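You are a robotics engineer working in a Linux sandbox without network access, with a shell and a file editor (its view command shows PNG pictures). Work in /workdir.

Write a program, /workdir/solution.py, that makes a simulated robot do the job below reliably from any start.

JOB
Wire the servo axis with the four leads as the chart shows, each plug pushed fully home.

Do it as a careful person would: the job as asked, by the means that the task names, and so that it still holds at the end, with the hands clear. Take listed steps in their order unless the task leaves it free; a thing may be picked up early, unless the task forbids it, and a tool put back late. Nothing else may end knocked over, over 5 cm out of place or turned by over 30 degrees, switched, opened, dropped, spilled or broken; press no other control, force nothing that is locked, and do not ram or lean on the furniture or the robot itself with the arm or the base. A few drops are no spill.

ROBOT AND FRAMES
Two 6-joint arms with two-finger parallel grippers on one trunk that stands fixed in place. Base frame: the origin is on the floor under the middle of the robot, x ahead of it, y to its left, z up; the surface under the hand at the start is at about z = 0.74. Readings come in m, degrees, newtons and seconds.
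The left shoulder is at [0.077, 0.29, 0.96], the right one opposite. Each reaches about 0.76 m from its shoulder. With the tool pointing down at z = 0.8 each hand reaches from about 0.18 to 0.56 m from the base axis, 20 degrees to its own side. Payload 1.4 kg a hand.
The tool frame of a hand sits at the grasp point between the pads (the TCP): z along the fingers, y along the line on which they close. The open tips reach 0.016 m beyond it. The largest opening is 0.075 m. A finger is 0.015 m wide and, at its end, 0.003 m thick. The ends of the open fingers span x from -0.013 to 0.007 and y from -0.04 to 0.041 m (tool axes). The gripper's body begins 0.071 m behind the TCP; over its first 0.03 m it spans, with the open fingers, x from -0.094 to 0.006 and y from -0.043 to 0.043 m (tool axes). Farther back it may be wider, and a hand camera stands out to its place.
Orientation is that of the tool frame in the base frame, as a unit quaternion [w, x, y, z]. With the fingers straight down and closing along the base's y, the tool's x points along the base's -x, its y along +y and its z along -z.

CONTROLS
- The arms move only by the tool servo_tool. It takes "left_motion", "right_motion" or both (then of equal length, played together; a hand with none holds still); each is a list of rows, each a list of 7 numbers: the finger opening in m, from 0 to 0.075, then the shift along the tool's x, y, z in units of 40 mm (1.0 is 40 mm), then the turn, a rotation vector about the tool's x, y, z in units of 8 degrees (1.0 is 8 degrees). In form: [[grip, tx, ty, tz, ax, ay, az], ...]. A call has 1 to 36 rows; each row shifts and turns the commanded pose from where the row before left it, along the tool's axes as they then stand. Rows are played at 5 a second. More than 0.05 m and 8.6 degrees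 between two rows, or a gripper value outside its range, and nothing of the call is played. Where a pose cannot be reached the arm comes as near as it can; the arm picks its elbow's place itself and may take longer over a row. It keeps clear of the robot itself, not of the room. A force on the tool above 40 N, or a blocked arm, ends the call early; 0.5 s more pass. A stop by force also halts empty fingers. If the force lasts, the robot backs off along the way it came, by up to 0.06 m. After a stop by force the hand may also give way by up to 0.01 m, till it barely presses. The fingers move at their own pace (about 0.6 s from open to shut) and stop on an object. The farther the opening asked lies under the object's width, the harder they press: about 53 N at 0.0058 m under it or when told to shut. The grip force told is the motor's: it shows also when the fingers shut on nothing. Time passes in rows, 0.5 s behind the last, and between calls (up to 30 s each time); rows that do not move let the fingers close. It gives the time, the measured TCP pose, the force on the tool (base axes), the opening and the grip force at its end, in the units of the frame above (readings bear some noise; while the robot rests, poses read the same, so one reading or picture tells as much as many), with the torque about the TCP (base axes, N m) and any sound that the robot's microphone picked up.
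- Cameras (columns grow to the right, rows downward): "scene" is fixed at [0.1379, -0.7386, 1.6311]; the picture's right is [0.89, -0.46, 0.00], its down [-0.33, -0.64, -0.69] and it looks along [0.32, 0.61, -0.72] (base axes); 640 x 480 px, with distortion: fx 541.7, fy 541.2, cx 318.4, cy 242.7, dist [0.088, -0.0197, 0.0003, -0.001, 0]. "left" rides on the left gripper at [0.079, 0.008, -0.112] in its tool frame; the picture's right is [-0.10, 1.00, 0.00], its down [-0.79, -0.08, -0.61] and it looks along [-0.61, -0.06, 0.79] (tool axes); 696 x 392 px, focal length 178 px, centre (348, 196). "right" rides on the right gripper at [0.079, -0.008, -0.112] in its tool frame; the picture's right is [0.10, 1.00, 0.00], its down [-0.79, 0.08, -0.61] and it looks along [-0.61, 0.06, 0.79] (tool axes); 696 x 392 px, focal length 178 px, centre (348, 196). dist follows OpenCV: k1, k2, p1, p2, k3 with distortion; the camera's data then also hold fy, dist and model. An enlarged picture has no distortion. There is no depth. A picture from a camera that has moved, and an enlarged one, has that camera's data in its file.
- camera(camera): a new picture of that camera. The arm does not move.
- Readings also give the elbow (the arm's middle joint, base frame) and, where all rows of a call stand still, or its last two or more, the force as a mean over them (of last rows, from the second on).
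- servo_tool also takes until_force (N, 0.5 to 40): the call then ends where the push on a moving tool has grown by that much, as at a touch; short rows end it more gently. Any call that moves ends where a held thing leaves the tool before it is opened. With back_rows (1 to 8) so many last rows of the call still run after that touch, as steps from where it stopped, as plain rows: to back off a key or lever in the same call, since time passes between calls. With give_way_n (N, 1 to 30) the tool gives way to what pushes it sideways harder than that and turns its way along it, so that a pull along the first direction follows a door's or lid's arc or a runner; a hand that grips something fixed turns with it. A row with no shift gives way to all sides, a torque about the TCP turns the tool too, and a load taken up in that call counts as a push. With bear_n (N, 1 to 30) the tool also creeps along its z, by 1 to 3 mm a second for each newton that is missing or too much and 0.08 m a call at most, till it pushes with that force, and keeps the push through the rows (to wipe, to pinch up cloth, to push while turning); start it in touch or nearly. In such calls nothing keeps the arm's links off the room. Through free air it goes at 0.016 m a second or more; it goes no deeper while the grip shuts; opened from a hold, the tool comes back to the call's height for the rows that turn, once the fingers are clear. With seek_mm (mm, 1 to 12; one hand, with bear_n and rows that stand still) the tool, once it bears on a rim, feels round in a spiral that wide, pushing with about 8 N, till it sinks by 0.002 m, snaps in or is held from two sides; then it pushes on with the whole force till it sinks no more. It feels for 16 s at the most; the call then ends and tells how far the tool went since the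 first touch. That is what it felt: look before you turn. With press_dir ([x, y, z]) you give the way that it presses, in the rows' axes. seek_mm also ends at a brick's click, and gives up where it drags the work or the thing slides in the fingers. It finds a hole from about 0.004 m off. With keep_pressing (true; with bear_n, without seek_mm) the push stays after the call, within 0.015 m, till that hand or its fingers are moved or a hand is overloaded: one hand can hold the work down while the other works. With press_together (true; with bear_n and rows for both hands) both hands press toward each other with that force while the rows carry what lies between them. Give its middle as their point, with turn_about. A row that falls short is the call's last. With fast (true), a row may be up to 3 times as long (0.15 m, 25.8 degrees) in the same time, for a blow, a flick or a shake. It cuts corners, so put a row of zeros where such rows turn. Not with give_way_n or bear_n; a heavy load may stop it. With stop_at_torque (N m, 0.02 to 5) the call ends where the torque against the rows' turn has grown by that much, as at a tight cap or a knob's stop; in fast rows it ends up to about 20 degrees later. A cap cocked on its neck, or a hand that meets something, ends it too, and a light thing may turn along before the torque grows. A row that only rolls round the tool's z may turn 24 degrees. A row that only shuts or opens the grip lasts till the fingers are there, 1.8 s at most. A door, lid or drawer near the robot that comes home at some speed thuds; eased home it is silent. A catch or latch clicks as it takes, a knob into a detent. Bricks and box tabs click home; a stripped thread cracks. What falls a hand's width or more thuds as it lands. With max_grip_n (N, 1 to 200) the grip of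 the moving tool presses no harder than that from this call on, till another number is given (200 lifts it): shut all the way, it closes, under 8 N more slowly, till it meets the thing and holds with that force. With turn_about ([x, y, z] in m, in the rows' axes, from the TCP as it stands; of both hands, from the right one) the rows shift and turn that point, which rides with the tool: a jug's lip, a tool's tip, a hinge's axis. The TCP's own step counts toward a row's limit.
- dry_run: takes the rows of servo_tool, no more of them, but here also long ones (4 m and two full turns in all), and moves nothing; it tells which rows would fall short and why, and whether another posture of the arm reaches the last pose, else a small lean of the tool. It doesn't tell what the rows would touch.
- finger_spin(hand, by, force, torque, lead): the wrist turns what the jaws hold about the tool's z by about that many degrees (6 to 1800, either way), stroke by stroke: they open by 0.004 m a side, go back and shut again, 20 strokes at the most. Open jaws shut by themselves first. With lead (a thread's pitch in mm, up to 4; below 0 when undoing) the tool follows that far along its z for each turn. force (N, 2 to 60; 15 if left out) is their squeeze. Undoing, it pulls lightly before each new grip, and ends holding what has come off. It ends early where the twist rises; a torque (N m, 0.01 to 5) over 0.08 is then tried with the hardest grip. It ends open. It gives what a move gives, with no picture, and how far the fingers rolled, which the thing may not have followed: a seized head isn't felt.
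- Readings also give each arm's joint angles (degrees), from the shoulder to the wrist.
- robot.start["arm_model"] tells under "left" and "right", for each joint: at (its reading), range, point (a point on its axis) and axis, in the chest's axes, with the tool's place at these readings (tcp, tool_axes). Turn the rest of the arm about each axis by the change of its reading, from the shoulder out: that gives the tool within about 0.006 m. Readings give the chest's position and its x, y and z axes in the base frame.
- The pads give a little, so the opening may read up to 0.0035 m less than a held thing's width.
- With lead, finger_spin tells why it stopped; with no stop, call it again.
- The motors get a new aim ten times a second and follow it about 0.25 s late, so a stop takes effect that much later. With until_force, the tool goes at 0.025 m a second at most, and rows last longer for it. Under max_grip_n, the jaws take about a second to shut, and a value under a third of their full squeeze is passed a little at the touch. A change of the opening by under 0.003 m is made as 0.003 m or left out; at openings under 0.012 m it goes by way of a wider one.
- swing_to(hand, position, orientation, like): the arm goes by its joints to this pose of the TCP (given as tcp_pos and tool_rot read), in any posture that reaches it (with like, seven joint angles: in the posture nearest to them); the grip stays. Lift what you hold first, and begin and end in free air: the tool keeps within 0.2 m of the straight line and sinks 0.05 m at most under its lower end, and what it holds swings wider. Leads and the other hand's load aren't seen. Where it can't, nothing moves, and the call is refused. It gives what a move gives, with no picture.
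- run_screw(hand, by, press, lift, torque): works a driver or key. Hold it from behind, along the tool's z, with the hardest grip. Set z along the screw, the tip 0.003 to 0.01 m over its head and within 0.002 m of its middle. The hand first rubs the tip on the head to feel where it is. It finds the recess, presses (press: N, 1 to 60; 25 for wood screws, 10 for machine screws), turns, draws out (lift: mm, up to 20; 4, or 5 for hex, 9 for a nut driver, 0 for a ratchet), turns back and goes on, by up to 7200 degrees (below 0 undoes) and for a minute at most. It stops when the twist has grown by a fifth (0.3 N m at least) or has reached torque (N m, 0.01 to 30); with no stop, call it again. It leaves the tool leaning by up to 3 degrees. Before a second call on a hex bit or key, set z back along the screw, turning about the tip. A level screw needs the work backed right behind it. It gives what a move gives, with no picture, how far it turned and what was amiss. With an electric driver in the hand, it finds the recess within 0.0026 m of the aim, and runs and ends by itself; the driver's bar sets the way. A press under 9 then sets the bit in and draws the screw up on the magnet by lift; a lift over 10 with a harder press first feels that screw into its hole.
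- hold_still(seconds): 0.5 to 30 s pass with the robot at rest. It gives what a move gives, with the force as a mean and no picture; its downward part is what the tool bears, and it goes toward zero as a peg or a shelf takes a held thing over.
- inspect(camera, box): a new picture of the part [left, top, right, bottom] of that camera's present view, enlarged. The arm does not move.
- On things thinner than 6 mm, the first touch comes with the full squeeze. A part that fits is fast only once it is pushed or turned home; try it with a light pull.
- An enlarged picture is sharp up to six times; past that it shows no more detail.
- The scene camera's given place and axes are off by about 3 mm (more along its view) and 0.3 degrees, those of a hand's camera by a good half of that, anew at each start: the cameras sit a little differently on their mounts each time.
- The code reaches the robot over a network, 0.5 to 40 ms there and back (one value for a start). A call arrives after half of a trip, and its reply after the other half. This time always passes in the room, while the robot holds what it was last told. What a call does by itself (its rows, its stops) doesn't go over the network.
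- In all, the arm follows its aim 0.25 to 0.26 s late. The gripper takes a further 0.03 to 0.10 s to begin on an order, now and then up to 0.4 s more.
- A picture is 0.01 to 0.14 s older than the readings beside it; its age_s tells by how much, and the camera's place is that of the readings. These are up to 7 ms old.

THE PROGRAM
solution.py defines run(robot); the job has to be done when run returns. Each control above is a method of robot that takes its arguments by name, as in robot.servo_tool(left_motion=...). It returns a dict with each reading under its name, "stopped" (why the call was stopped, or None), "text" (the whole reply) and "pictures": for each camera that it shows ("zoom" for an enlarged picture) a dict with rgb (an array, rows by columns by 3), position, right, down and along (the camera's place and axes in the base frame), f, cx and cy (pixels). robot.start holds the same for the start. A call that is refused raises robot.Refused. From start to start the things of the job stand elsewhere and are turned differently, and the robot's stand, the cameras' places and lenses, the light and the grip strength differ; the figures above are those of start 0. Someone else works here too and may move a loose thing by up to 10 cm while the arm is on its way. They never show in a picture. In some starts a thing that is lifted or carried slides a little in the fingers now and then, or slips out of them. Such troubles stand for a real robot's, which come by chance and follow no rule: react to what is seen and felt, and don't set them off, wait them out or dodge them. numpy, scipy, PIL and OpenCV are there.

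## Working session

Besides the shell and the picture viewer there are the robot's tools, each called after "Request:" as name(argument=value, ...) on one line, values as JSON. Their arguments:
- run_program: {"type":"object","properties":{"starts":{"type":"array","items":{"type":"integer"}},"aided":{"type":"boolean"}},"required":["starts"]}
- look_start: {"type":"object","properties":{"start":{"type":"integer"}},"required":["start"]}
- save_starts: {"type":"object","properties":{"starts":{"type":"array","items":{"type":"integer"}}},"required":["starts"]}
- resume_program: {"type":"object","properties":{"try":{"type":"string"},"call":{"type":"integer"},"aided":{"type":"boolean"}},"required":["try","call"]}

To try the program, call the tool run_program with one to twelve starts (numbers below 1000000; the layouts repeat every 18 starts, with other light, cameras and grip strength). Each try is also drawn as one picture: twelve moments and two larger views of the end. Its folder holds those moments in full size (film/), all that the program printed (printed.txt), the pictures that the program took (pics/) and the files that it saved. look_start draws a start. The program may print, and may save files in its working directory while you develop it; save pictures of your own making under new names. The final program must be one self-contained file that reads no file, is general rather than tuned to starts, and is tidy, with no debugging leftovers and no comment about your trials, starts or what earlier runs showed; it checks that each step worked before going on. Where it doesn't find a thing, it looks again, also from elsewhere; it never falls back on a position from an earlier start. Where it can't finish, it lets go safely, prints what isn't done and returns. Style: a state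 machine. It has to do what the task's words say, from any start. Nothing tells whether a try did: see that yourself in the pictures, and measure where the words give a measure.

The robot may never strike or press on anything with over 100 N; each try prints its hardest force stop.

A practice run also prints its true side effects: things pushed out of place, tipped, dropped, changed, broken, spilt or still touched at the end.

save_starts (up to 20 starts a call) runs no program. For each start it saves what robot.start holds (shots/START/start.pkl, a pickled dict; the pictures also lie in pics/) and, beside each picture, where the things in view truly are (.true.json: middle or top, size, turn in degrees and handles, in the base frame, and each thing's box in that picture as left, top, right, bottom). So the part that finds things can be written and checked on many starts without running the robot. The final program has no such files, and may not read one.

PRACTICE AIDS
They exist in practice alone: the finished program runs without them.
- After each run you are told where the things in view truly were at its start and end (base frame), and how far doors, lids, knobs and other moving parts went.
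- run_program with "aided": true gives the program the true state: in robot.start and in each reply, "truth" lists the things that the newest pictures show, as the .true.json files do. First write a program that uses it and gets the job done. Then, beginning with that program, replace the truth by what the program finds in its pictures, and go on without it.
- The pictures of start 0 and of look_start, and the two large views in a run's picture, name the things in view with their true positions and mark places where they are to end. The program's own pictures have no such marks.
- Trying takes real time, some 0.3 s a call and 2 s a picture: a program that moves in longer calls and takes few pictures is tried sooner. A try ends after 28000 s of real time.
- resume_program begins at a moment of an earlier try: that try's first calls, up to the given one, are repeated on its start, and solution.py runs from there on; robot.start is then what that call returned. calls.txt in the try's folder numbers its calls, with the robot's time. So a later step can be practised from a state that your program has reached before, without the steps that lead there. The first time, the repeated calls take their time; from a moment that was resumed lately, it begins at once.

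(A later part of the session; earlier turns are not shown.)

```bash
cd /workdir; mkdir -p dev; cat > dev/base.py <<'EOF'
import pickle
import numpy as np, cv2
from scipy.spatial.transform import Rotation as Rot
np.set_printoptions(precision=4, suppress=True, linewidth=200)
def qR(q): return Rot.from_quat([q[1],q[2],q[3],q[0]]).as_matrix()
def Rq(R):
    q=Rot.from_matrix(R).as_quat(); return [float(q[3]),float(q[0]),float(q[1]),float(q[2])]
def rv(v): return Rot.from_rotvec(v).as_matrix()
def tool_R(heading=0, tilt=0, roll=0):
    D=np.diag([-1.,1,-1])
    return rv([0,0,np.radians(heading)])@rv([np.radians(roll),0,0])@rv([0,-np.radians(tilt),0])@D
LOG=[]
class Bot:
    def __init__(s, robot):
        s.r=robot; s.last=robot.start
        s.cmd={h:s.meas(h) for h in('left','right')}
        s.grip={h:s.last[h+'_grip_width'] for h in('left','right')}
    def meas(s,h): return np.array(s.last[h+'_tcp_pos']), qR(s.last[h+'_tool_rot'])
    def call(s,name,tag='',**k):
        o=getattr(s.r,name)(**k)
        if 'left_tcp_pos' in o: s.last=o
        LOG.append((name,tag,k,o,{h:(s.cmd[h][0].copy(),s.cmd[h][1].copy()) for h in s.cmd}))
        return o
    def rows(s,h,p,R,g,step=0.03,astep=7,n=None):
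        p0,R0=s.cmd[h]; p=np.array(p,float)
        w=Rot.from_matrix(R0.T@R).as_rotvec()
        if n is None: n=max(1,int(np.ceil(max(np.linalg.norm(p-p0)/step,np.degrees(np.linalg.norm(w))/astep))))
        out=[]
        for i in range(n):
            Ri=R0@rv(w*i/n)
            out.append([float(g)]+[float(x) for x in Ri.T@(p-p0)/n/0.04]+[float(x) for x in np.degrees(w)/n/8])
        return out
    def move(s,h,p,R,g=None,step=0.03,astep=7,n=None,tag='',**k):
        if g is None: g=s.grip[h]
        s.grip[h]=g
        rows=s.rows(h,p,R,g,step,astep,n)
        s.cmd[h]=(np.array(p,float),R)
        for i in range(0,len(rows),36):
            o=s.call('servo_tool',tag,**{h+'_motion':rows[i:i+36]},**k)
        pm,Rm=s.meas(h)
        print(tag,h,'t',o['time'],'err',(pm-p)*1000,np.degrees(Rot.from_matrix(Rm@R.T).as_rotvec()).round(2),'F',o[h+'_wrist_force'],'w',o[h+'_grip_width'],o['stopped'],list(o.get('pictures',{})))
        return o
def save(): pickle.dump(LOG,open('log.pkl','wb'))
EOF
cat > dev/e1.py <<'EOF'
def run(robot):
    b=Bot(robot)
    try:
        o=b.move('right',[0.33,-0.12,0.86],tool_R(0,20),tag='a'); print(o['text'])
        o=b.move('right',[0.33,-0.12,0.86],tool_R(0,20),tag='a2')
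        o=b.call('dry_run',right_motion=[[0.075,0,0,0,0,0,0],[0.075,-10,0,0,0,0,0]]); print(o)
        o=b.call('camera',camera='right'); print(o['text'])
        o=b.move('left',[0.33,0.16,0.86],tool_R(0,20),tag='b')
        o=b.call('camera',camera='left')
        o=b.move('right',[0.40,-0.12,0.79],tool_R(0,30),tag='c')
        o=b.call('camera',camera='right')
        o=b.call('inspect',camera='right',box=[232,130,464,260]); print(o['text']); print({k:(v if k!='rgb' else v.shape) for k,v in o['pictures']['zoom'].items()})
        o=b.call('inspect',camera='right',box=[290,130,406,246]); print({k:(v if k!='rgb' else v.shape) for k,v in o['pictures']['zoom'].items()})
        o=b.move('right',[0.40,-0.12,0.79],tool_R(0,30),g=0.02,n=4,tag='d')
        o=b.call('camera',camera='right')
        o=b.move('left',[0.40,0.14,0.79],tool_R(0,30),tag='e')
        o=b.call('camera',camera='left')
        o=b.call('inspect',camera='left',box=[232,130,464,260])
        o=b.call('camera',camera='scene')
        o=b.call('inspect',camera='scene',box=[300,200,520,365]); print({k:(v if k!='rgb' else v.shape) for k,v in o['pictures']['zoom'].items()})
        o=b.call('inspect',camera='scene',box=[470,285,590,415])
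    finally: save()
EOF
cat dev/base.py dev/e1.py > solution.py
```

```text
(no output)
```

Request:
run_program(starts=[11], aided=true)

```text
start 11: the program ran to its end; ended at 9 s after 18 calls; force stops 0; side effects: none; picture: runs/002_start11/film.png
truly, at the start (base frame, m): red plug middle [0.646, 0.46, 0.748], turned -31.0 degrees; green network lead middle [0.379, 0.282, 0.743]; green plug middle [0.328, 0.384, 0.747], turned 3.0 degrees; green plug middle [0.418, 0.389, 0.747], turned 3.0 degrees; yellow encoder lead middle [0.429, -0.33, 0.743]; yellow plug middle [0.371, -0.426, 0.747], turned 173.0 degrees; yellow plug middle [0.46, -0.437, 0.747], turned 173.0 degrees; orange motor lead middle [0.567, -0.295, 0.75]; orange plug middle [0.551, -0.362, 0.75], turned -158.0 degrees; orange plug middle [0.634, -0.328, 0.75], turned -157.0 degrees
truly, at the end (base frame, m): red power lead middle [0.632, 0.349, 0.744]; red plug middle [0.646, 0.46, 0.748], turned -31.0 degrees; red plug middle [0.723, 0.413, 0.748], turned -31.0 degrees; green network lead middle [0.379, 0.282, 0.743]; green plug middle [0.328, 0.384, 0.747], turned 3.0 degrees; green plug middle [0.418, 0.389, 0.747], turned 3.0 degrees; yellow encoder lead middle [0.429, -0.33, 0.743]; yellow plug middle [0.371, -0.426, 0.747], turned 173.0 degrees; yellow plug middle [0.46, -0.437, 0.747], turned 173.0 degrees; orange motor lead middle [0.567, -0.295, 0.75]; orange plug middle [0.551, -0.362, 0.75], turned -158.0 degrees; orange plug middle [0.634, -0.328, 0.75], turned -157.0 degrees; wiring chart middle [0.752, -0.023, 0.873], turned -105.0 degrees
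15, 0.041], 'yaw': 3.0, 'tilt': 90, 'foot_top_z': [0.74, 0.755]}, {'name': 'green plug', 'centre': [0.418, 0.389, 0.747], 'size': [0.015, 0.015, 0.041], 'yaw': 3.0, 'tilt': 90, 'foot_top_z': [0.74, 0.755]}, {'name': 'yellow encoder lead', 'centre': [0.429, -0.33, 0.743], 'corners': [[0.403, -0.283, 0.742], [0.375, -0.397, 0.747], [0.464, -0.409, 0.747], [0.465, -0.29, 0.742]], 'top_z': 0.747}, {'name': 'yellow plug', 'centre': [0.371, -0.426, 0.747], 'size': [0.026, 0.015, 0.041], 'yaw': 173.0, 'tilt': 90, 'foot_top_z': [0.74, 0.755]}, {'name': 'yellow plug', 'centre': [0.46, -0.437, 0.747], 'size': [0.026, 0.015, 0.041], 'yaw': 173.0, 'tilt': 90, 'foot_top_z': [0.74, 0.755]}, {'name': 'orange motor lead', 'centre': [0.567, -0.295, 0.75], 'corners': [[0.615, -0.268, 0.772], [0.489, -0.303, 0.745], [0.497, -0.317, 0.748], [0.63, -0.288, 0.757]], 'top_z': 0.776}, {'name': 'orange plug', 'centre': [0.551, -0.362, 0.75], 'size': [0.02, 0.02, 0.046], 'yaw': -158.0, 'tilt': 90, 'foot_top_z': [0.74, 0.76]}, {'name': 'orange plug', 'centre': [0.634, -0.328, 0.75], 'size': [0.02, 0.02, 0.046], 'yaw': -157.0, 'tilt': 90, 'foot_top_z': [0.739, 0.761]}, {'name': 'wiring chart', 'centre': [0.752, -0.023, 0.873], 'size': [0.42, 0.193, 0.265], 'yaw': -105.0, 'tilt': 0, 'foot_top_z': [0.74, 1.005]}], 'pictures': {}}
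taken
b left t 4.5 err [-0.6 -2.1  1.4] [-0.23 -0.04 -0.04] F [3.1, -1.2, -0.2] w 0.075 None []
c right t 5.8 err [-1.2  0.8  1.4] [0.22 0.09 0.06] F [2.8, 2.4, -0.7] w 0.075 None []
3.00 times; it has an f, cx and cy of its own
{'position': array([ 0.2743, -0.1267,  0.8503]), 'right': array([-0.085 ,  0.9954, -0.0437]), 'down': array([0.3768, 0.0727, 0.9235]), 'along': array([ 0.9224,  0.062 , -0.3813]), 'f': 533.5, 'cx': 348.0, 'cy': 199.0, 'age_s': 0.11, 'rgb': (392, 696, 3)}
{'position': array([ 0.2743, -0.1266,  0.8503]), 'right': array([-0.085 ,  0.9954, -0.0434]), 'down': array([0.3763, 0.0724, 0.9237]), 'along': array([ 0.9226,  0.0622, -0.3808]), 'f': 601.0, 'cx': 348.0, 'cy': 223.0, 'age_s': 0.096, 'rgb': (392, 696, 3)}
d right t 7.6 err [-1.2  0.2  1.3] [-0.08  0.09 -0.14] F [-0.1, -0.9, 0.0] w 0.02 None []
e left t 9.0 err [-1.3 -1.1  0.6] [-0.36  0.2   0.02] F [-3.4, 1.9, 1.4] w 0.075 None []
{'position': array([-0.2539, -0.638 ,  1.1783]), 'right': array([ 0.6712, -0.7412,  0.    ]), 'down': array([-0.2464, -0.2231, -0.9431]), 'along': array([ 0.6991,  0.6331, -0.3324]), 'f': 1581.8, 'cx': 55.8, 'cy': 124.5, 'age_s': 0.111, 'rgb': (480, 640, 3)}
```

```bash
cd /workdir; ls -R runs/002_start11 | head -60; cut -c1-400 runs/002_start11/printed.txt | head -50; cat runs/002_start11/calls.txt | cut -c1-150
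```

```text
runs/002_start11:
calls.txt
film
film.png
log.pkl
pics
printed.txt
solution.py

runs/002_start11/film:
00_0s.png
01_0s.png
02_6s.png
03_6s.png
04_6s.png
05_6s.png
06_9s.png
07_9s.png
08_9s.png
09_9s.png
10_9s.png
11_9s.png

runs/002_start11/pics:
000_left.json
000_left.png
000_right.json
000_right.png
000_scene.json
000_scene.png
004_right.json
004_right.png
006_left.json
006_left.png
009_right.json
009_right.png
010_zoom.json
010_zoom.png
011_zoom.json
011_zoom.png
013_right.json
013_right.png
015_left.json
015_left.png
016_zoom.json
016_zoom.png
017_scene.json
017_scene.png
018_zoom.json
018_zoom.png
019_zoom.json
019_zoom.png
a right t 1.9 err [-0.2  2.3  1.8] [ 0.13 -0.15 -0.09] F [0.1, 0.5, 0.8] w 0.075 None []
time: 1.9
left_tcp_pos: [0.2636, 0.0727, 0.9943]
left_tool_rot: [0.002, 0.001, 1.0, 0.0]
left_wrist_force: [0.7, -0.7, 0.9]
left_wrist_torque: [-0.02, 0.03, -0.03]
left_grip_width: 0.075
left_finger_force: 0.0
left_joint angles: [42.6, 14.0, 0.0, 85.5, 80.3, 90.1, 42.5]
left_elbow: [0.1221, 0.2431, 1.216]
right_tcp_pos: [0.3298, -0.1177, 0.8618]
right_tool_rot: [0.175, 0.001, 0.985, 0.001]
right_wrist_force: [0.1, 0.5, 0.8]
right_wrist_torque: [-0.03, 0.07, -0.03]
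right_grip_width: 0.075
right_finger_force: 0.1
right_joint angles: [35.6, 10.3, 0.0, 120.8, 32.3, 101.5, 34.0]
right_elbow: [0.1139, -0.2608, 1.2201]
right joints allow a turn about the tool's z of: [80.0, -160.0]
chest position: [-0.0, -0.0, 0.9601]
chest axes: [[1.0, 0.0, 0.0], [0.0, 1.0, 0.0], [0.0, 0.0, 1.0]]
a2 right t 2.7 err [-0.3  1.6  1.2] [ 0.13 -0.15 -0.09] F [-0.1, 0.6, 0.5] w 0.075 None []
{'stopped': None, 'text': "right hand would fall short: row 2 (row 2: the arm can't take that pose from this posture; short by 0.161 m and 0.0 degrees; no clear posture reaches the last pose from here)", 'right hand would fall short': "row 2 (row 2: the arm can't take that pose from this posture; short by 0.161 m and 0.0 degrees; no clear posture reaches the last pose from here)", 'truth': [{'name
taken
b left t 4.5 err [-0.6 -2.1  1.4] [-0.23 -0.04 -0.04] F [3.1, -1.2, -0.2] w 0.075 None []
c right t 5.8 err [-1.2  0.8  1.4] [0.22 0.09 0.06] F [2.8, 2.4, -0.7] w 0.075 None []
3.00 times; it has an f, cx and cy of its own
{'position': array([ 0.2743, -0.1267,  0.8503]), 'right': array([-0.085 ,  0.9954, -0.0437]), 'down': array([0.3768, 0.0727, 0.9235]), 'along': array([ 0.9224,  0.062 , -0.3813]), 'f': 533.5, 'cx': 348.0, 'cy': 199.0, 'age_s': 0.11, 'rgb': (392, 696, 3)}
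{'position': array([ 0.2743, -0.1266,  0.8503]), 'right': array([-0.085 ,  0.9954, -0.0434]), 'down': array([0.3763, 0.0724, 0.9237]), 'along': array([ 0.9226,  0.0622, -0.3808]), 'f': 601.0, 'cx': 348.0, 'cy': 223.0, 'age_s': 0.096, 'rgb': (392, 696, 3)}
d right t 7.6 err [-1.2  0.2  1.3] [-0.08  0.09 -0.14] F [-0.1, -0.9, 0.0] w 0.02 None []
e left t 9.0 err [-1.3 -1.1  0.6] [-0.36  0.2   0.02] F [-3.4, 1.9, 1.4] w 0.075 None []
{'position': array([-0.2539, -0.638 ,  1.1783]), 'right': array([ 0.6712, -0.7412,  0.    ]), 'down': array([-0.2464, -0.2231, -0.9431]), 'along': array([ 0.6991,  0.6331, -0.3324]), 'f': 1581.8, 'cx': 55.8, 'cy': 124.5, 'age_s': 0.111, 'rgb': (480, 640, 3)}
1 1.9 s servo_tool
2 2.7 s servo_tool
3 2.7 s dry_run
4 2.7 s camera
5 4.5 s servo_tool
6 4.5 s camera
7 5.8 s servo_tool
8 5.8 s camera
9 5.9 s inspect
10 5.9 s inspect
11 7.6 s servo_tool
12 7.6 s camera
13 9.0 s servo_tool
14 9.0 s camera
15 9.0 s inspect
16 9.0 s camera
17 9.0 s inspect
18 9.1 s inspect
```

```bash
cd /workdir; cat > dev/mont.py <<'EOF'
import sys
from PIL import Image, ImageDraw
def mont(files,out,cols=2,scale=1):
    ims=[Image.open(f).convert('RGB') if isinstance(f,str) else Image.fromarray(f) for f in files]
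    if scale!=1: ims=[i.resize((int(i.width*scale),int(i.height*scale)),Image.LANCZOS) for i in ims]
    w=max(i.width for i in ims);h=max(i.height for i in ims)
    M=Image.new('RGB',(w*cols,h*((len(ims)+cols-1)//cols)))
    for k,i in enumerate(ims):
        M.paste(i,(w*(k%cols),h*(k//cols)))
        if isinstance(files[k],str): ImageDraw.Draw(M).text((w*(k%cols)+3,h*(k//cols)+3),files[k].split('/')[-1],fill=(255,0,255))
    M.save(out)
if __name__=='__main__':
    mont(sys.argv[3:],'/workdir/v/m.png',int(sys.argv[1]),float(sys.argv[2]))
EOF
cd runs/002_start11/pics; python3 /workdir/dev/mont.py 2 1 004_right.png 006_left.png 009_right.png 010_zoom.png 013_right.png 016_zoom.png 018_zoom.png 019_zoom.png
```

```text
(no output)
```

View /workdir/v/m.png

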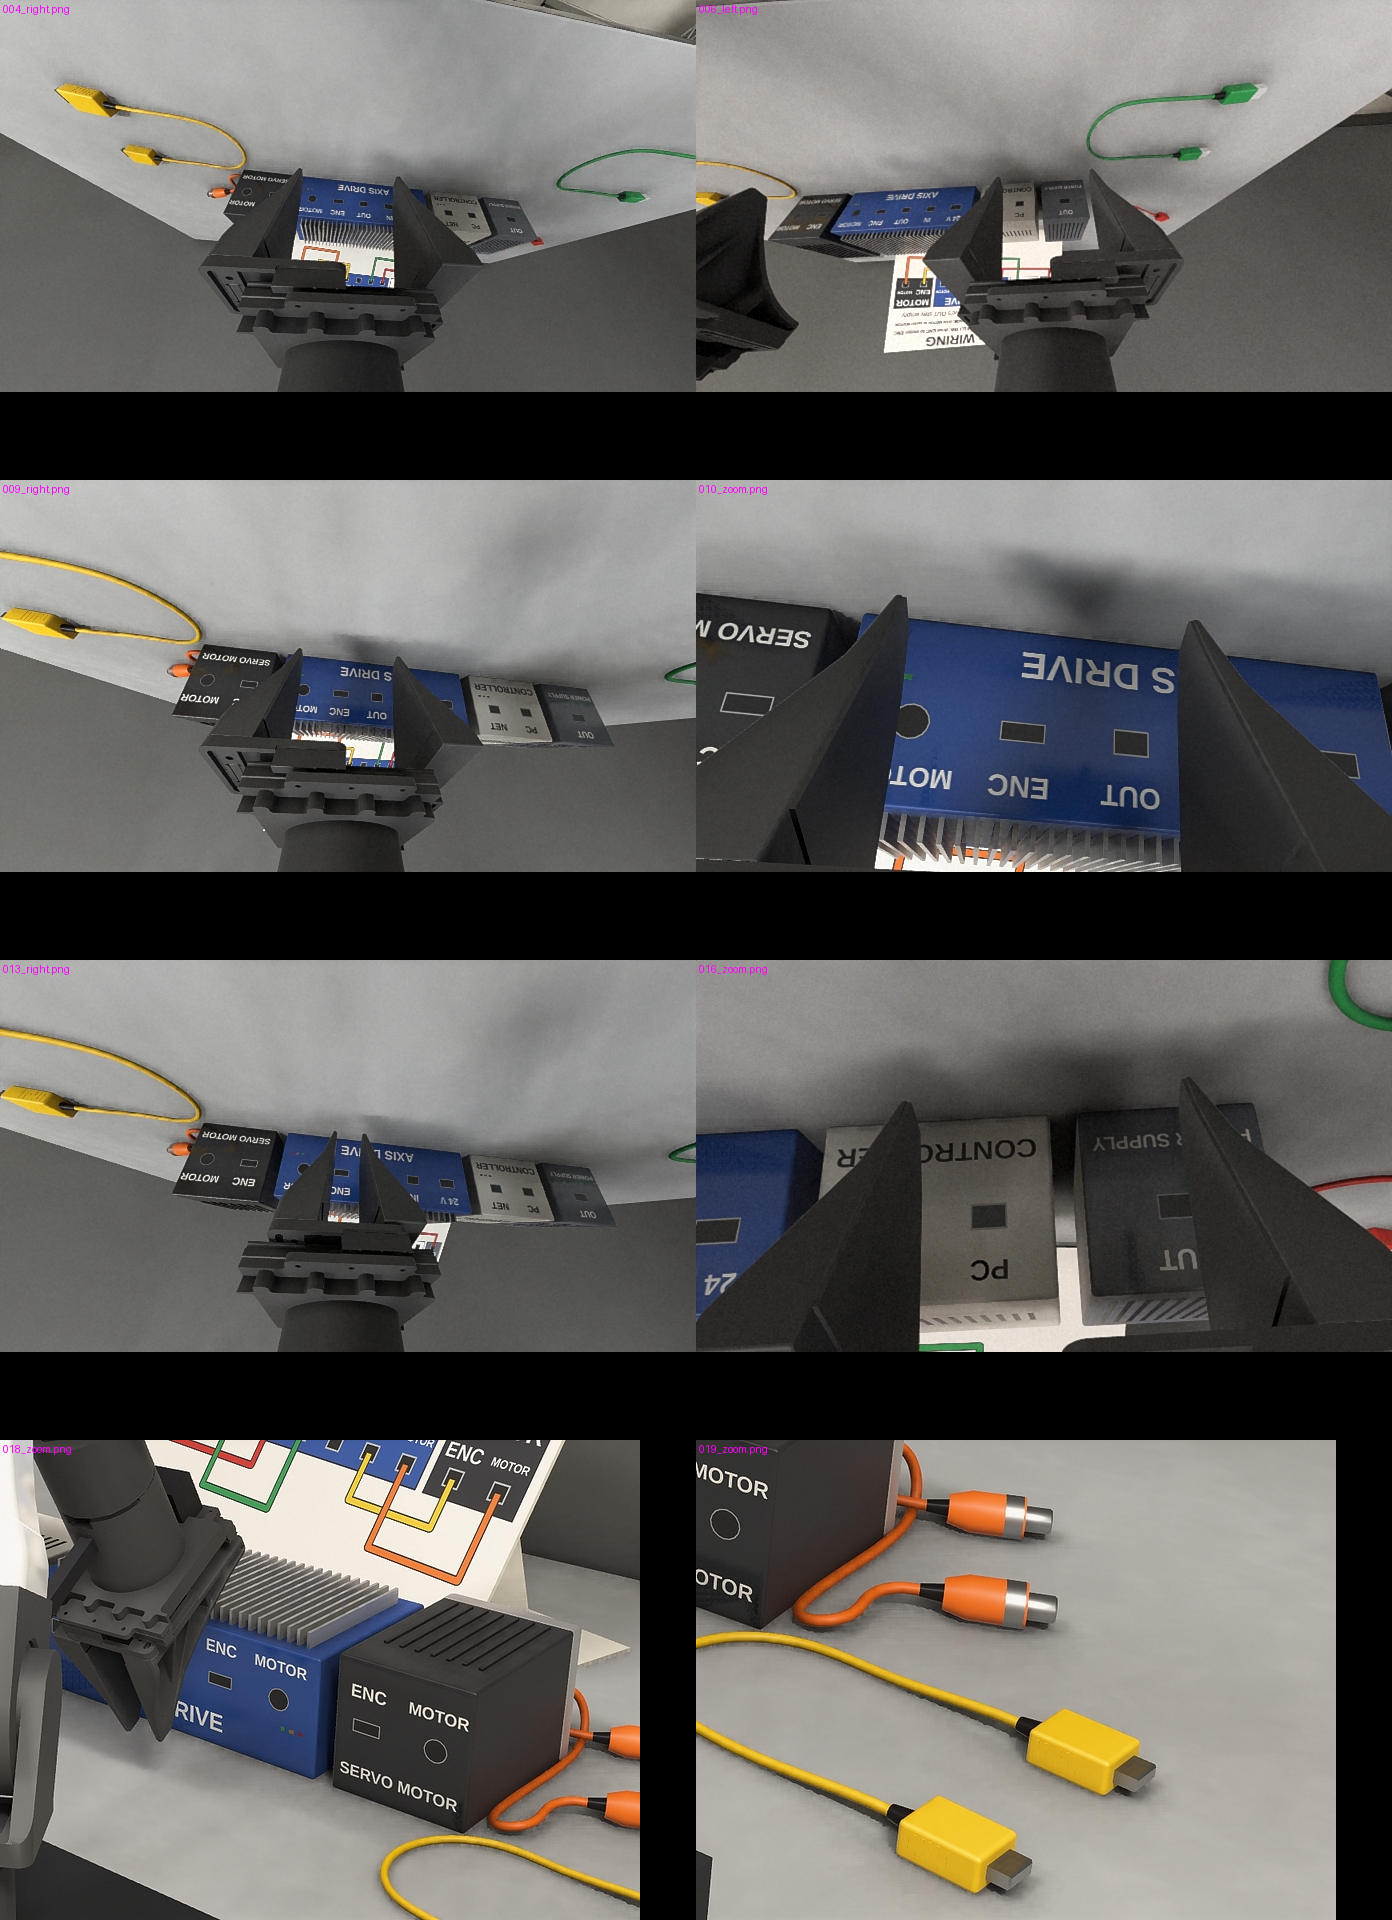

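```bash
cd /workdir; cat >> dev/base.py <<'EOF'
def proj(c,P):
    d=np.asarray(P,float)-c['position']
    z=d@c['along']; x=d@c['right']/z; y=d@c['down']/z
    if 'dist' in c:
        k1,k2,p1,p2,k3=c['dist']; r2=x*x+y*y; m=1+k1*r2+k2*r2*r2+k3*r2**3
        x,y=x*m+2*p1*x*y+p2*(r2+2*x*x), y*m+p1*(r2+2*y*y)+2*p2*x*y
    return np.stack([c['cx']+c['f']*x, c['cy']+c.get('fy',c['f'])*y],-1)
def zoom(b,cam,P,z,tag=''):
    c=b.call('camera',tag,camera=cam)['pictures'][cam] if not hasattr(b,'ct') or b.ct!=(cam,id(b.last)) else b.c
    b.c=c; 
    u,v=proj(c,P); H,W=c['rgb'].shape[:2]; w=W/z;h=H/z
    l=int(np.clip(u-w/2,0,W-w)); t=int(np.clip(v-h/2,0,H-h))
    o=b.call('inspect',tag,camera=cam,box=[l,t,int(l+w),int(t+h)])
    b.ct=(cam,id(b.last))
    return o['pictures']['zoom']
EOF
cat > dev/e2.py <<'EOF'
def run(robot):
    b=Bot(robot)
    try:
        b.move('left',[0.36,0.36,0.95],tool_R(30,0),tag='park')
        b.move('right',[0.36,-0.40,0.95],tool_R(-30,0),tag='park')
        for y in (-0.2,-0.1,0.0,0.1,0.2):
            zoom(b,'scene',[0.49+0.2*y,y,0.785],6,'scene_face')
        for P in ([0.328,0.384,0.747],[0.418,0.389,0.747],[0.646,0.46,0.748]):
            zoom(b,'scene',P,6,'scene_plug')
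        for y in (-0.19,-0.09,-0.01):
            b.move('right',[0.44,y,0.875],tool_R(-10,65),tag='face')
            zoom(b,'right',[0.49+0.2*y,y,0.785],2.5,'face')
        b.move('right',[0.36,-0.30,0.92],tool_R(-30,20),tag='park')
        for y in (0.22,0.14,0.05):
            b.move('left',[0.47,y,0.875],tool_R(-10,65),tag='face')
            zoom(b,'left',[0.49+0.2*y,y,0.785],2.5,'face')
        b.move('left',[0.40,0.3,0.88],tool_R(0,30),tag='v')
        b.move('left',[0.45,0.39,0.81],tool_R(0,30),tag='green side')
        zoom(b,'left',[0.418,0.389,0.747],5,'green')
        b.move('left',[0.418,0.44,0.81],tool_R(90,10),tag='green top')
        zoom(b,'left',[0.418,0.389,0.747],5,'green')
        b.move('left',[0.66,0.45,0.83],tool_R(-5,55),tag='red side')
        zoom(b,'left',[0.646,0.46,0.748],5,'red')
        b.move('left',[0.70,0.48,0.84],tool_R(25,55),tag='red side')
        zoom(b,'left',[0.646,0.46,0.748],5,'red')
        b.move('right',[0.60,-0.38,0.83],tool_R(0,45),tag='orange')
        zoom(b,'right',[0.551,-0.362,0.75],5,'orange')
        b.move('right',[0.51,-0.44,0.81],tool_R(0,30),tag='yellow')
        zoom(b,'right',[0.46,-0.437,0.747],5,'yellow')
    finally: save()
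EOF
cat dev/base.py dev/e2.py > solution.py
```

```text
(no output)
```

Request:
run_program(starts=[11], aided=true)

```text
start 11: the program ran to its end; ended at 35 s after 49 calls; force stops 0; side effects: none; picture: runs/003_start11/film.png
truly, at the start (base frame, m): red plug middle [0.646, 0.46, 0.748], turned -31.0 degrees; green network lead middle [0.379, 0.282, 0.743]; green plug middle [0.328, 0.384, 0.747], turned 3.0 degrees; green plug middle [0.418, 0.389, 0.747], turned 3.0 degrees; yellow encoder lead middle [0.429, -0.33, 0.743]; yellow plug middle [0.371, -0.426, 0.747], turned 173.0 degrees; yellow plug middle [0.46, -0.437, 0.747], turned 173.0 degrees; orange motor lead middle [0.567, -0.295, 0.75]; orange plug middle [0.551, -0.362, 0.75], turned -158.0 degrees; orange plug middle [0.634, -0.328, 0.75], turned -157.0 degrees
truly, at the end (base frame, m): red power lead middle [0.632, 0.349, 0.744]; red plug middle [0.646, 0.46, 0.748], turned -31.0 degrees; red plug middle [0.723, 0.413, 0.748], turned -31.0 degrees; green network lead middle [0.379, 0.282, 0.743]; green plug middle [0.328, 0.384, 0.747], turned 3.0 degrees; green plug middle [0.418, 0.389, 0.747], turned 3.0 degrees; yellow encoder lead middle [0.429, -0.33, 0.743]; yellow plug middle [0.371, -0.426, 0.747], turned 173.0 degrees; yellow plug middle [0.46, -0.437, 0.747], turned 173.0 degrees; orange motor lead middle [0.567, -0.295, 0.75]; orange plug middle [0.551, -0.362, 0.75], turned -158.0 degrees; orange plug middle [0.634, -0.328, 0.75], turned -157.0 degrees
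park left t 2.8 err [-1.  -0.1  0.3] [0.19 0.17 0.02] F [2.0, 0.0, 1.3] w 0.075 None []
park right t 5.5 err [-1.6  0.5  1.2] [ 0.11 -0.03 -0.02] F [-3.7, 2.0, -1.0] w 0.075 None []
face right t 8.2 err [-0.4  0.1  0.8] [ 0.15  0.16 -0.25] F [-2.0, -1.8, 1.3] w 0.075 None []
face right t 9.5 err [-0.4 -0.5  1. ] [ 0.01  0.01 -0.06] F [-1.8, -2.7, 0.1] w 0.075 None []
face right t 10.7 err [ 0.1 -0.3  1. ] [ 0.09  0.16 -0.15] F [-1.8, -3.4, 0.6] w 0.075 None []
park right t 13.4 err [-0.2 -0.7 -0.3] [-0.12 -0.14 -0.28] F [-4.0, -0.3, -0.3] w 0.075 None []
face left t 16.3 err [1.  2.  1.3] [ 0.14 -0.1   0.16] F [0.3, 0.5, 2.4] w 0.075 None []
face left t 17.4 err [-0.3  0.4  0.2] [ 0.21 -0.26 -0.19] F [-2.9, 2.1, 1.6] w 0.075 None []
face left t 18.8 err [-1.3  0.5  0.5] [ 0.22 -0.16 -0.2 ] F [-1.9, 2.4, 1.5] w 0.075 None []
v left t 21.2 err [0.6 0.5 0.8] [ 0.08 -0.16  0.14] F [-2.8, 0.1, 0.1] w 0.075 None []
green side left t 22.7 err [-2.2 -0.5  1.2] [-0.03  0.09  0.11] F [-3.1, -0.6, 1.2] w 0.075 None []
green top left t 26.1 err [-0.2 -0.2  2. ] [ 0.07 -0.29 -0.35] F [-1.5, -0.3, 0.6] w 0.075 None []
red side left t 29.6 err [ 0.1 -0.1  3.2] [ 0.02 -0.08  0.23] F [-3.7, -1.1, -0.4] w 0.075 None []
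red side left t 31.3 err [-0.2  1.8  4.3] [ 0.24 -0.39  0.21] F [-7.5, -1.8, 0.6] w 0.075 None []
orange right t 33.7 err [-0.7  0.6  1.3] [ 0.09  0.08 -0.21] F [-3.2, 1.3, 2.5] w 0.075 None []
yellow right t 35.0 err [ 0.3  0.6 -2. ] [ 0.09 -0.02 -0.33] F [2.1, -0.3, -0.4] w 0.075 None []
```

```bash
cd /workdir/runs/003_start11/pics; Z=($(ls *zoom.png)); python3 /workdir/dev/mont.py 2 1 ${Z[@]:8:6}; cp /workdir/v/m.png /workdir/v/m1.png;  python3 /workdir/dev/mont.py 2 1 ${Z[@]:14:6}
```

```text
(no output)
```

View /workdir/v/m1.png

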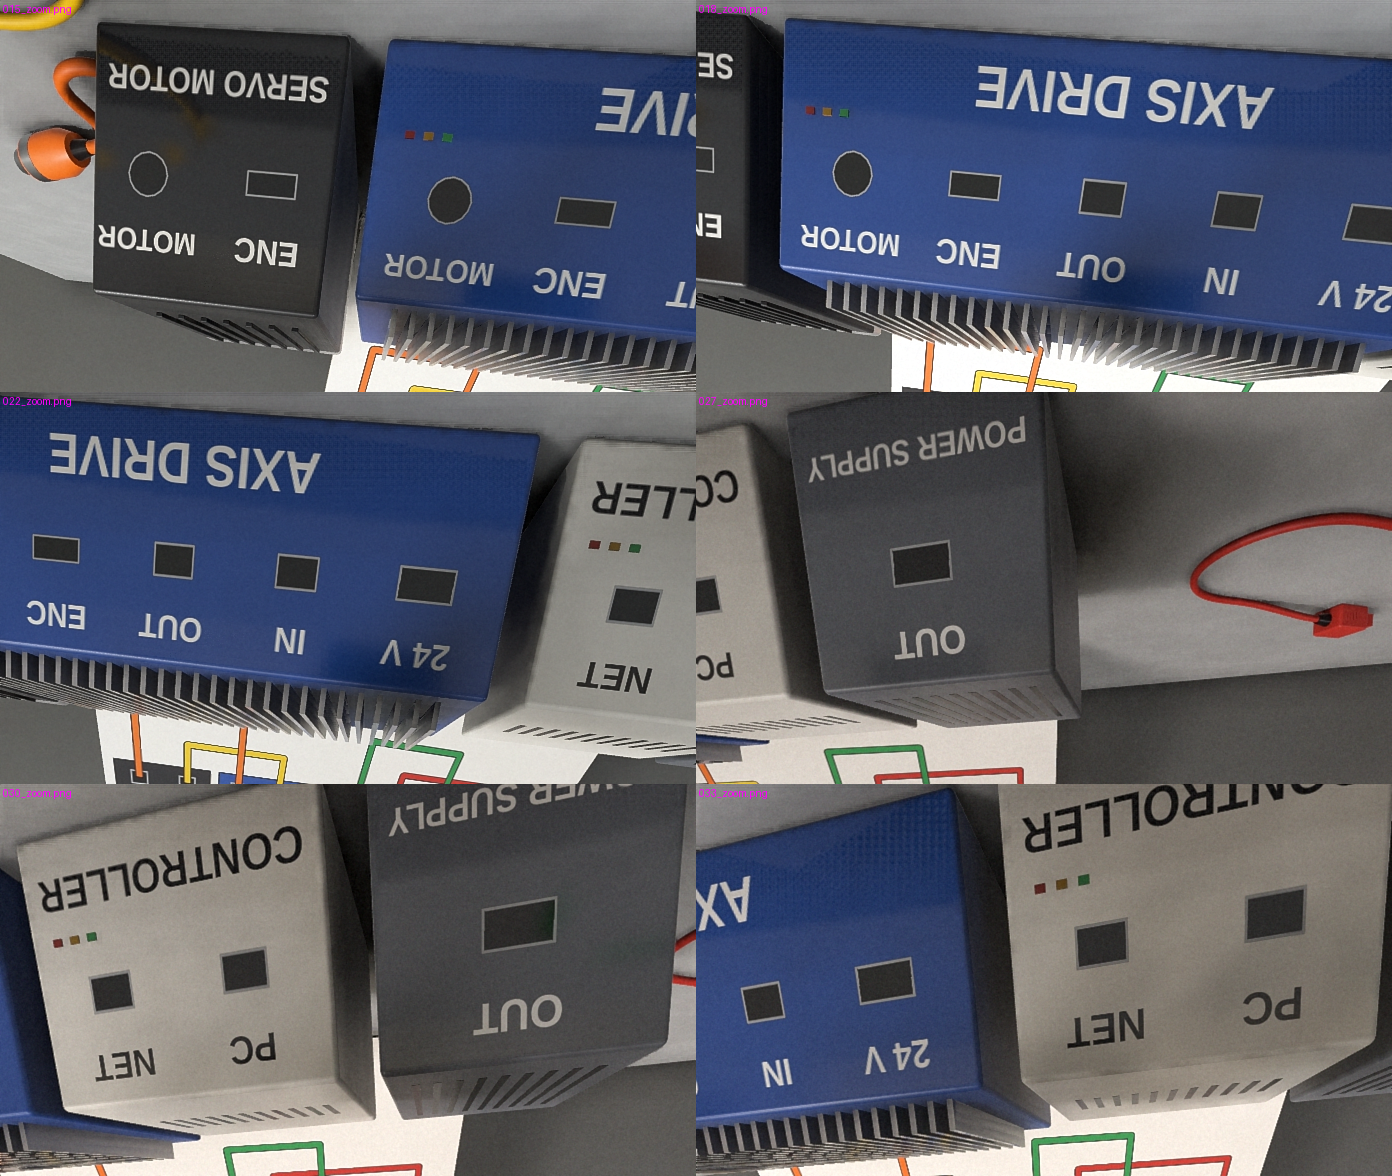

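View /workdir/v/m.png

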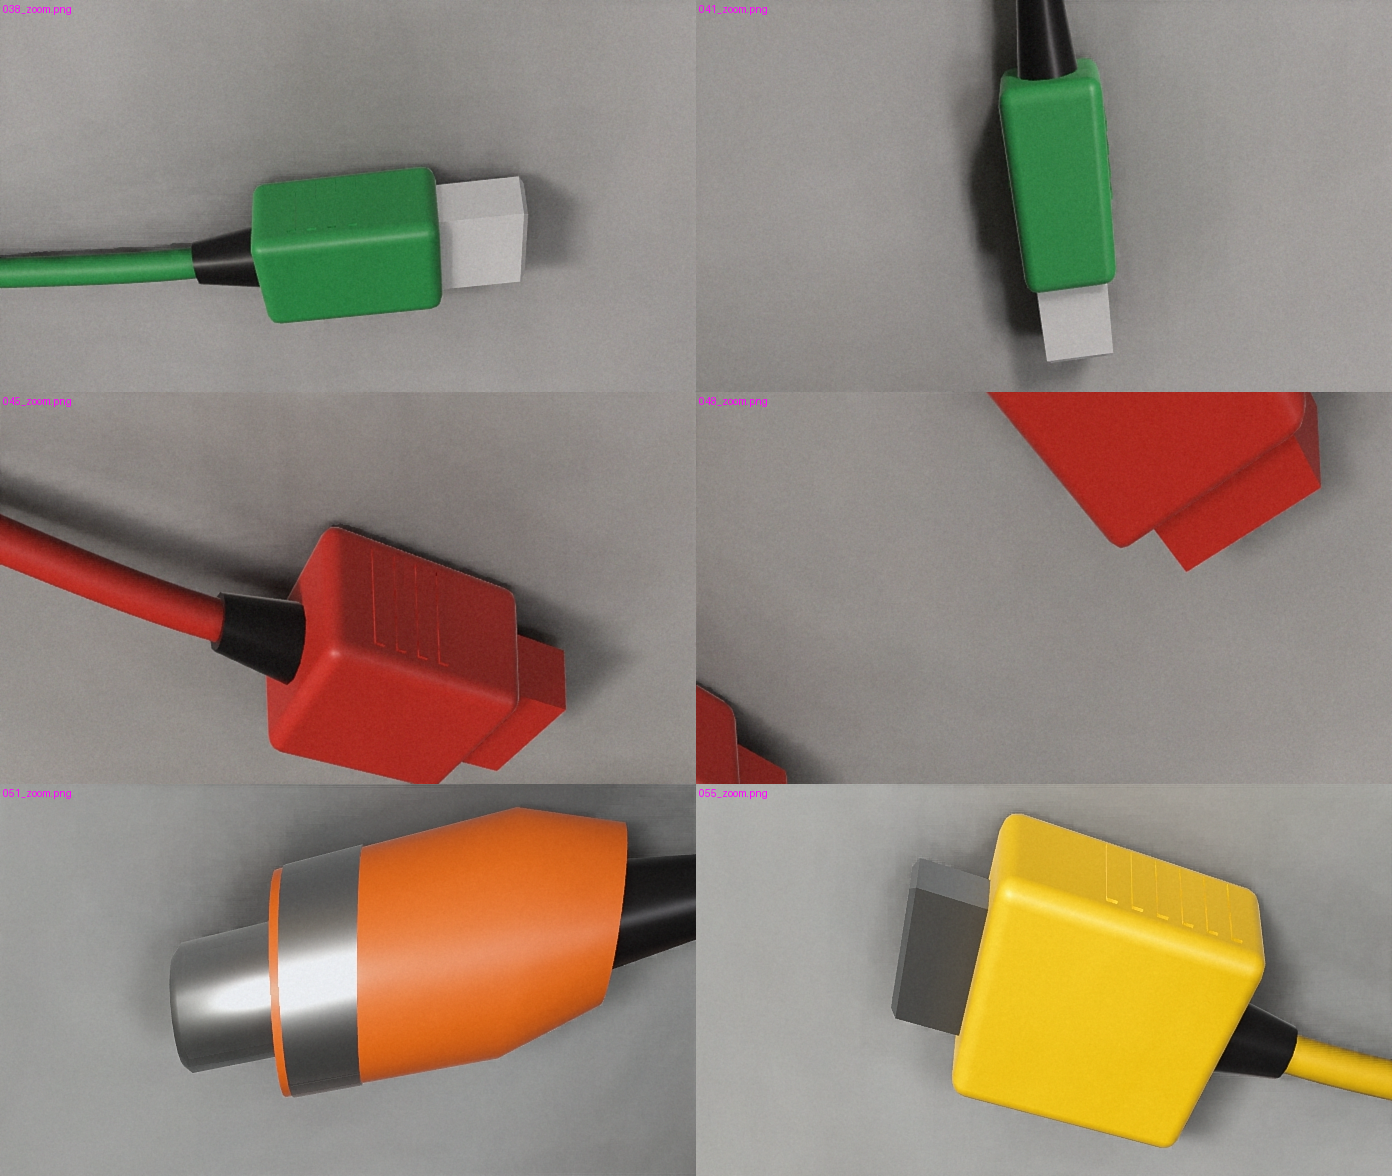

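```bash
cd /workdir; grep -h -o '"name": "red plug"[^}]*' shots/1/pics/000_scene.true.json | head -2; python3 -c "
import json;d=json.load(open('shots/1/pics/000_scene.true.json'));print([t for t in d['things'] if t['name']=='red plug'])"; cd runs/003_start11/pics; Z=($(ls *zoom.png)); echo ${Z[@]}; python3 /workdir/dev/mont.py 3 1 ${Z[@]:0:6}
```

```text
"name": "red plug", "centre": [0.44, 0.399, 0.748], "size": [0.022, 0.016, 0.038], "yaw": -26.0, "tilt": 90, "foot_top_z": [0.74, 0.756], "box": [217, 194, 227, 203]
"name": "red plug", "centre": [0.521, 0.36, 0.748], "size": [0.022, 0.016, 0.038], "yaw": -26.0, "tilt": 90, "foot_top_z": [0.74, 0.756], "box": [250, 195, 260, 203]
[{'name': 'red plug', 'centre': [0.44, 0.399, 0.748], 'size': [0.022, 0.016, 0.038], 'yaw': -26.0, 'tilt': 90, 'foot_top_z': [0.74, 0.756], 'box': [217, 194, 227, 203]}, {'name': 'red plug', 'centre': [0.521, 0.36, 0.748], 'size': [0.022, 0.016, 0.038], 'yaw': -26.0, 'tilt': 90, 'foot_top_z': [0.74, 0.756], 'box': [250, 195, 260, 203]}]
005_zoom.png 006_zoom.png 007_zoom.png 008_zoom.png 009_zoom.png 010_zoom.png 011_zoom.png 012_zoom.png 015_zoom.png 018_zoom.png 022_zoom.png 027_zoom.png 030_zoom.png 033_zoom.png 038_zoom.png 041_zoom.png 045_zoom.png 048_zoom.png 051_zoom.png 055_zoom.png
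```

View /workdir/v/m.png

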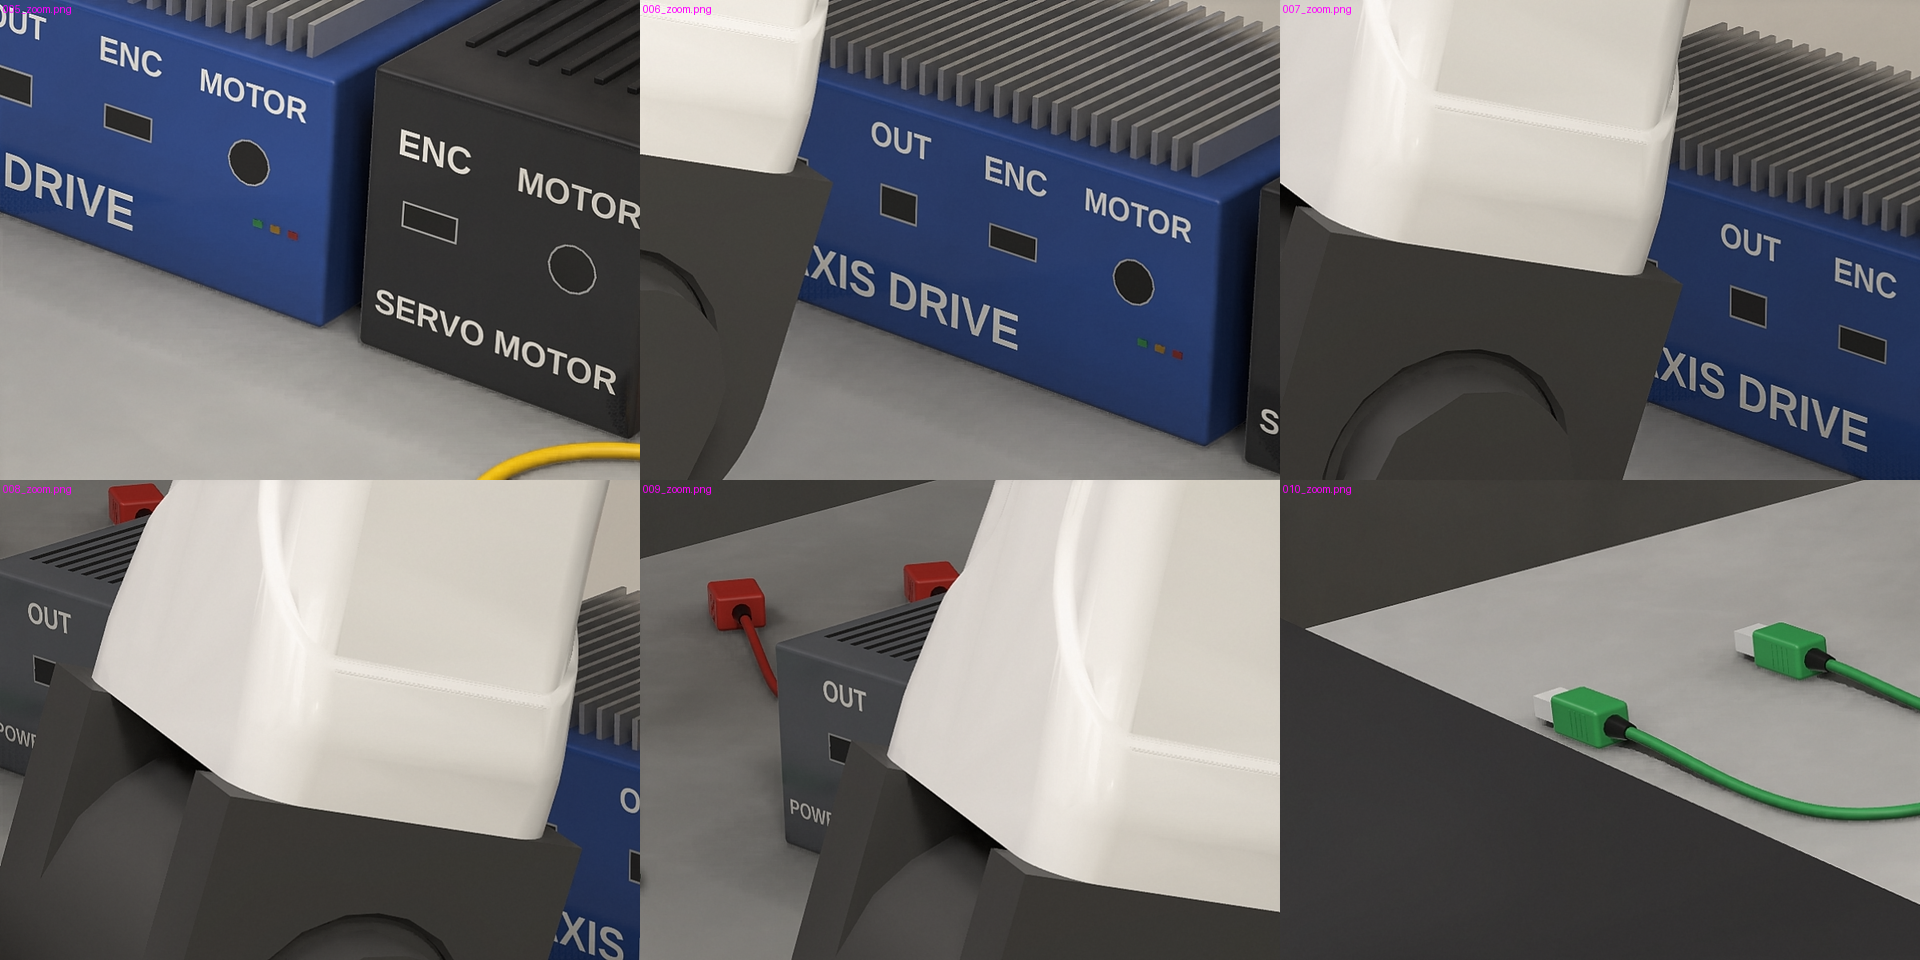

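```bash
cd /workdir; cat > dev/cal0.py <<'EOF'
import json,numpy as np,cv2
from PIL import Image
np.set_printoptions(precision=4,suppress=True)
def load(p):
    c={k:np.array(v) if isinstance(v,list) else v for k,v in json.load(open(p+'.json')).items()}
    c['rgb']=np.array(Image.open(p+'.png').convert('RGB')); return c
def ray(c,u,v): return c['along']+c['right']*(u-c['cx'])/c['f']+c['down']*(v-c['cy'])/c['f']
def hit(c,u,v,p0,n):
    r=ray(c,u,v); return c['position']+r*((p0-c['position'])@n)/(r@n)
if __name__=='__main__':
  c=load('runs/003_start11/pics/006_zoom')
  Z=np.array([0,0,1.]);P=np.array([0,0,.74])
  a=hit(c,160,301,P,Z);b=hit(c,567,446,P,Z);print(a,b)
  e=(b-a)/np.linalg.norm(b-a);n=np.cross(e,Z)
  for u,v in [(258.5,205),(373,242),(493,282),(580,203),(349,223),(397,262)]:
    p=hit(c,u,v,a,n);print(p,(p-b)@e)
  c=load('runs/003_start11/pics/005_zoom')
  a=hit(c,361,344,P,Z);b=hit(c,628,438,P,Z);print(a,b,np.linalg.norm(a-b))
  e=(b-a)/np.linalg.norm(b-a);n=np.cross(e,Z)
  for u,v in [(430,222),(572,269),(377,72)]:
    p=hit(c,u,v,a,n);print(p,(p-a)@e)
EOF
python3 dev/cal0.py
```

```text
[ 0.482  -0.0259  0.74  ] [ 0.4843 -0.1794  0.74  ]
[ 0.4826 -0.0645  0.7843] -0.1148903177612292
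[ 0.4832 -0.108   0.7843] -0.07140612649321344
[ 0.4839 -0.1512  0.784 ] -0.028249278640585754
[ 0.4843 -0.1789  0.8168] -0.0005529335811360182
[ 0.4831 -0.099   0.788 ] -0.08047081545295091
[ 0.4833 -0.117   0.7804] -0.06240795389989253
[ 0.4826 -0.1936  0.74  ] [ 0.4846 -0.2778  0.74  ] 0.08425250123017321
[ 0.4831 -0.213   0.7848] 0.019374720318901913
[ 0.4841 -0.257   0.7843] 0.06345480275375331
[ 0.4826 -0.1931  0.8248] -0.0005270105456168282
```

```bash
cd /workdir; cat > dev/cal1.py <<'EOF'
import sys; sys.path.insert(0,'dev')
from cal0 import *
from scipy.optimize import least_squares
from scipy.spatial.transform import Rotation as Rot
import pickle
# face frame: x into the device, y left, z up ; origin at socket height
D='runs/003_start11/pics/'
def rect(cy,w,h,pts): # image order (upside down): TL,TR,BR,BL => (-y,-z),(+y,-z),(+y,+z),(-y,+z)
    return [((cy+sy*w/2,sz*h/2),p) for (sy,sz),p in zip([(-1,-1),(1,-1),(1,1),(-1,1)],pts)]
ENC=(.0184,.009);NET=(.0145,.0125);PWR=(.018,.0125)
obs={
('drive','018'): rect(-.044,*ENC,[(254,171),(305,174),(303,200),(252,197)])+rect(0,*NET,[(387,179),(430,182),(427,217),(384,214)])+rect(.044,*NET,[(520,191),(566,194),(561,231),(516,227)])+[((-.088,0),(156,173)),((-.116,-.045),(92,18)),((-.116,.034),(84,266))],
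('drive','022'): rect(-.044,*ENC,[(33,142),(80,145),(79,171),(33,168)])+rect(0,*NET,[(155,149),(194,152),(193,187),(153,184)])+rect(.044,*NET,[(278,160),(320,163),(316,200),(275,196)])+rect(.088,*PWR,[(401,172),(457,176),(452,213),(396,209)])+[((.116,-.045),(539,44)),((.116,.034),(488,308))],
('motor','015'): rect(.022,*ENC,[(247,170),(297,173),(296,199),(246,196)])+[((-.022,0),(148,174)),((-.042,-.045),(98,22)),((.042,-.045),(350,36)),((.042,.04),(318,318)),((-.042,.04),(93,291))],
('ctrl','030'): rect(-.022,*NET,[(89,191),(131,186),(135,224),(93,229)])+rect(.022,*NET,[(220,169),(266,163),(269,204),(224,209)])+[((-.045,-.045),(17,62)),((-.045,.035),(62,327)),((.045,.035),(332,296))],
('supply','027'): rect(0,*PWR,[(195,155),(252,148),(255,186),(198,194)])+[((-.035,-.045),(92,20)),((-.035,.035),(129,298)),((.035,.035),(357,270))],
}
out={};ims=[]
for (n,f),L in obs.items():
    c=load(D+f+'_zoom')
    P=np.array([[0,a,b] for (a,b),_ in L]);U=np.array([p for _,p in L],float)
    K=np.array([[c['f'],0,c['cx']],[0,c['f'],c['cy']],[0,0,1]])
    ok,r,t=cv2.solvePnP(P,U,K,None,flags=cv2.SOLVEPNP_SQPNP)
    r,t=cv2.solvePnPRefineLM(P,U,K,None,r,t)
    e=cv2.projectPoints(P,r,t,K,None)[0][:,0]-U
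    R=cv2.Rodrigues(r)[0];print(n,f,np.abs(e).max(),'cam in face',-R.T@t.ravel(),c['position'], 'rot err',np.degrees(Rot.from_matrix(R.T@np.array([c['right'],c['down'],c['along']])).as_rotvec()))
    out[n,f]=(R,t.ravel())
    W=.125 if n=='drive' else .06
    ys,zs=np.meshgrid(W-np.arange(int(W*2*6000))/6000,.045-np.arange(570)/6000)
    Q=np.stack([0*ys,ys,zs],-1)@R.T+t.ravel()
    im=cv2.remap(c['rgb'],(Q[...,0]/Q[...,2]*c['f']+c['cx']-.5).astype('f'),(Q[...,1]/Q[...,2]*c['f']+c['cy']-.5).astype('f'),cv2.INTER_CUBIC)
    ims.append(im)
pickle.dump(out,open('dev/face_poses.pkl','wb'))
M=np.zeros((570*3,2220,3),np.uint8)
M[:570,:1500]=ims[0];M[570:1140,:1500]=ims[1];M[:570,1500:]=ims[2];M[570:1140,1500:]=ims[3];M[1140:,:720]=ims[4]
Image.fromarray(M).resize((1480,1140),Image.LANCZOS).save('v/m.png')
EOF
python3 dev/cal1.py
```

```text
drive 018 3.658023759221294 cam in face [-0.1686 -0.0031  0.0724] [ 0.3047 -0.0748  0.8526] rot err [-2.8135  1.8752  0.73  ]
drive 022 2.951012068269108 cam in face [-0.1663  0.0757  0.0751] [0.3053 0.0057 0.8526] rot err [-2.3248  3.0022  1.4919]
motor 015 3.400103919393189 cam in face [-0.1644  0.0644  0.0717] [ 0.3049 -0.1736  0.8523] rot err [-1.8959  2.1465  1.3888]
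ctrl 030 3.5125333901575573 cam in face [-0.1474  0.0558  0.079 ] [0.3385 0.1715 0.8521] rot err [0.9516 5.5807 9.135 ]
supply 027 4.344920795638302 cam in face [-0.1431  0.0223  0.0876] [0.3397 0.2526 0.8532] rot err [ 1.9971  8.4593 14.3975]
```

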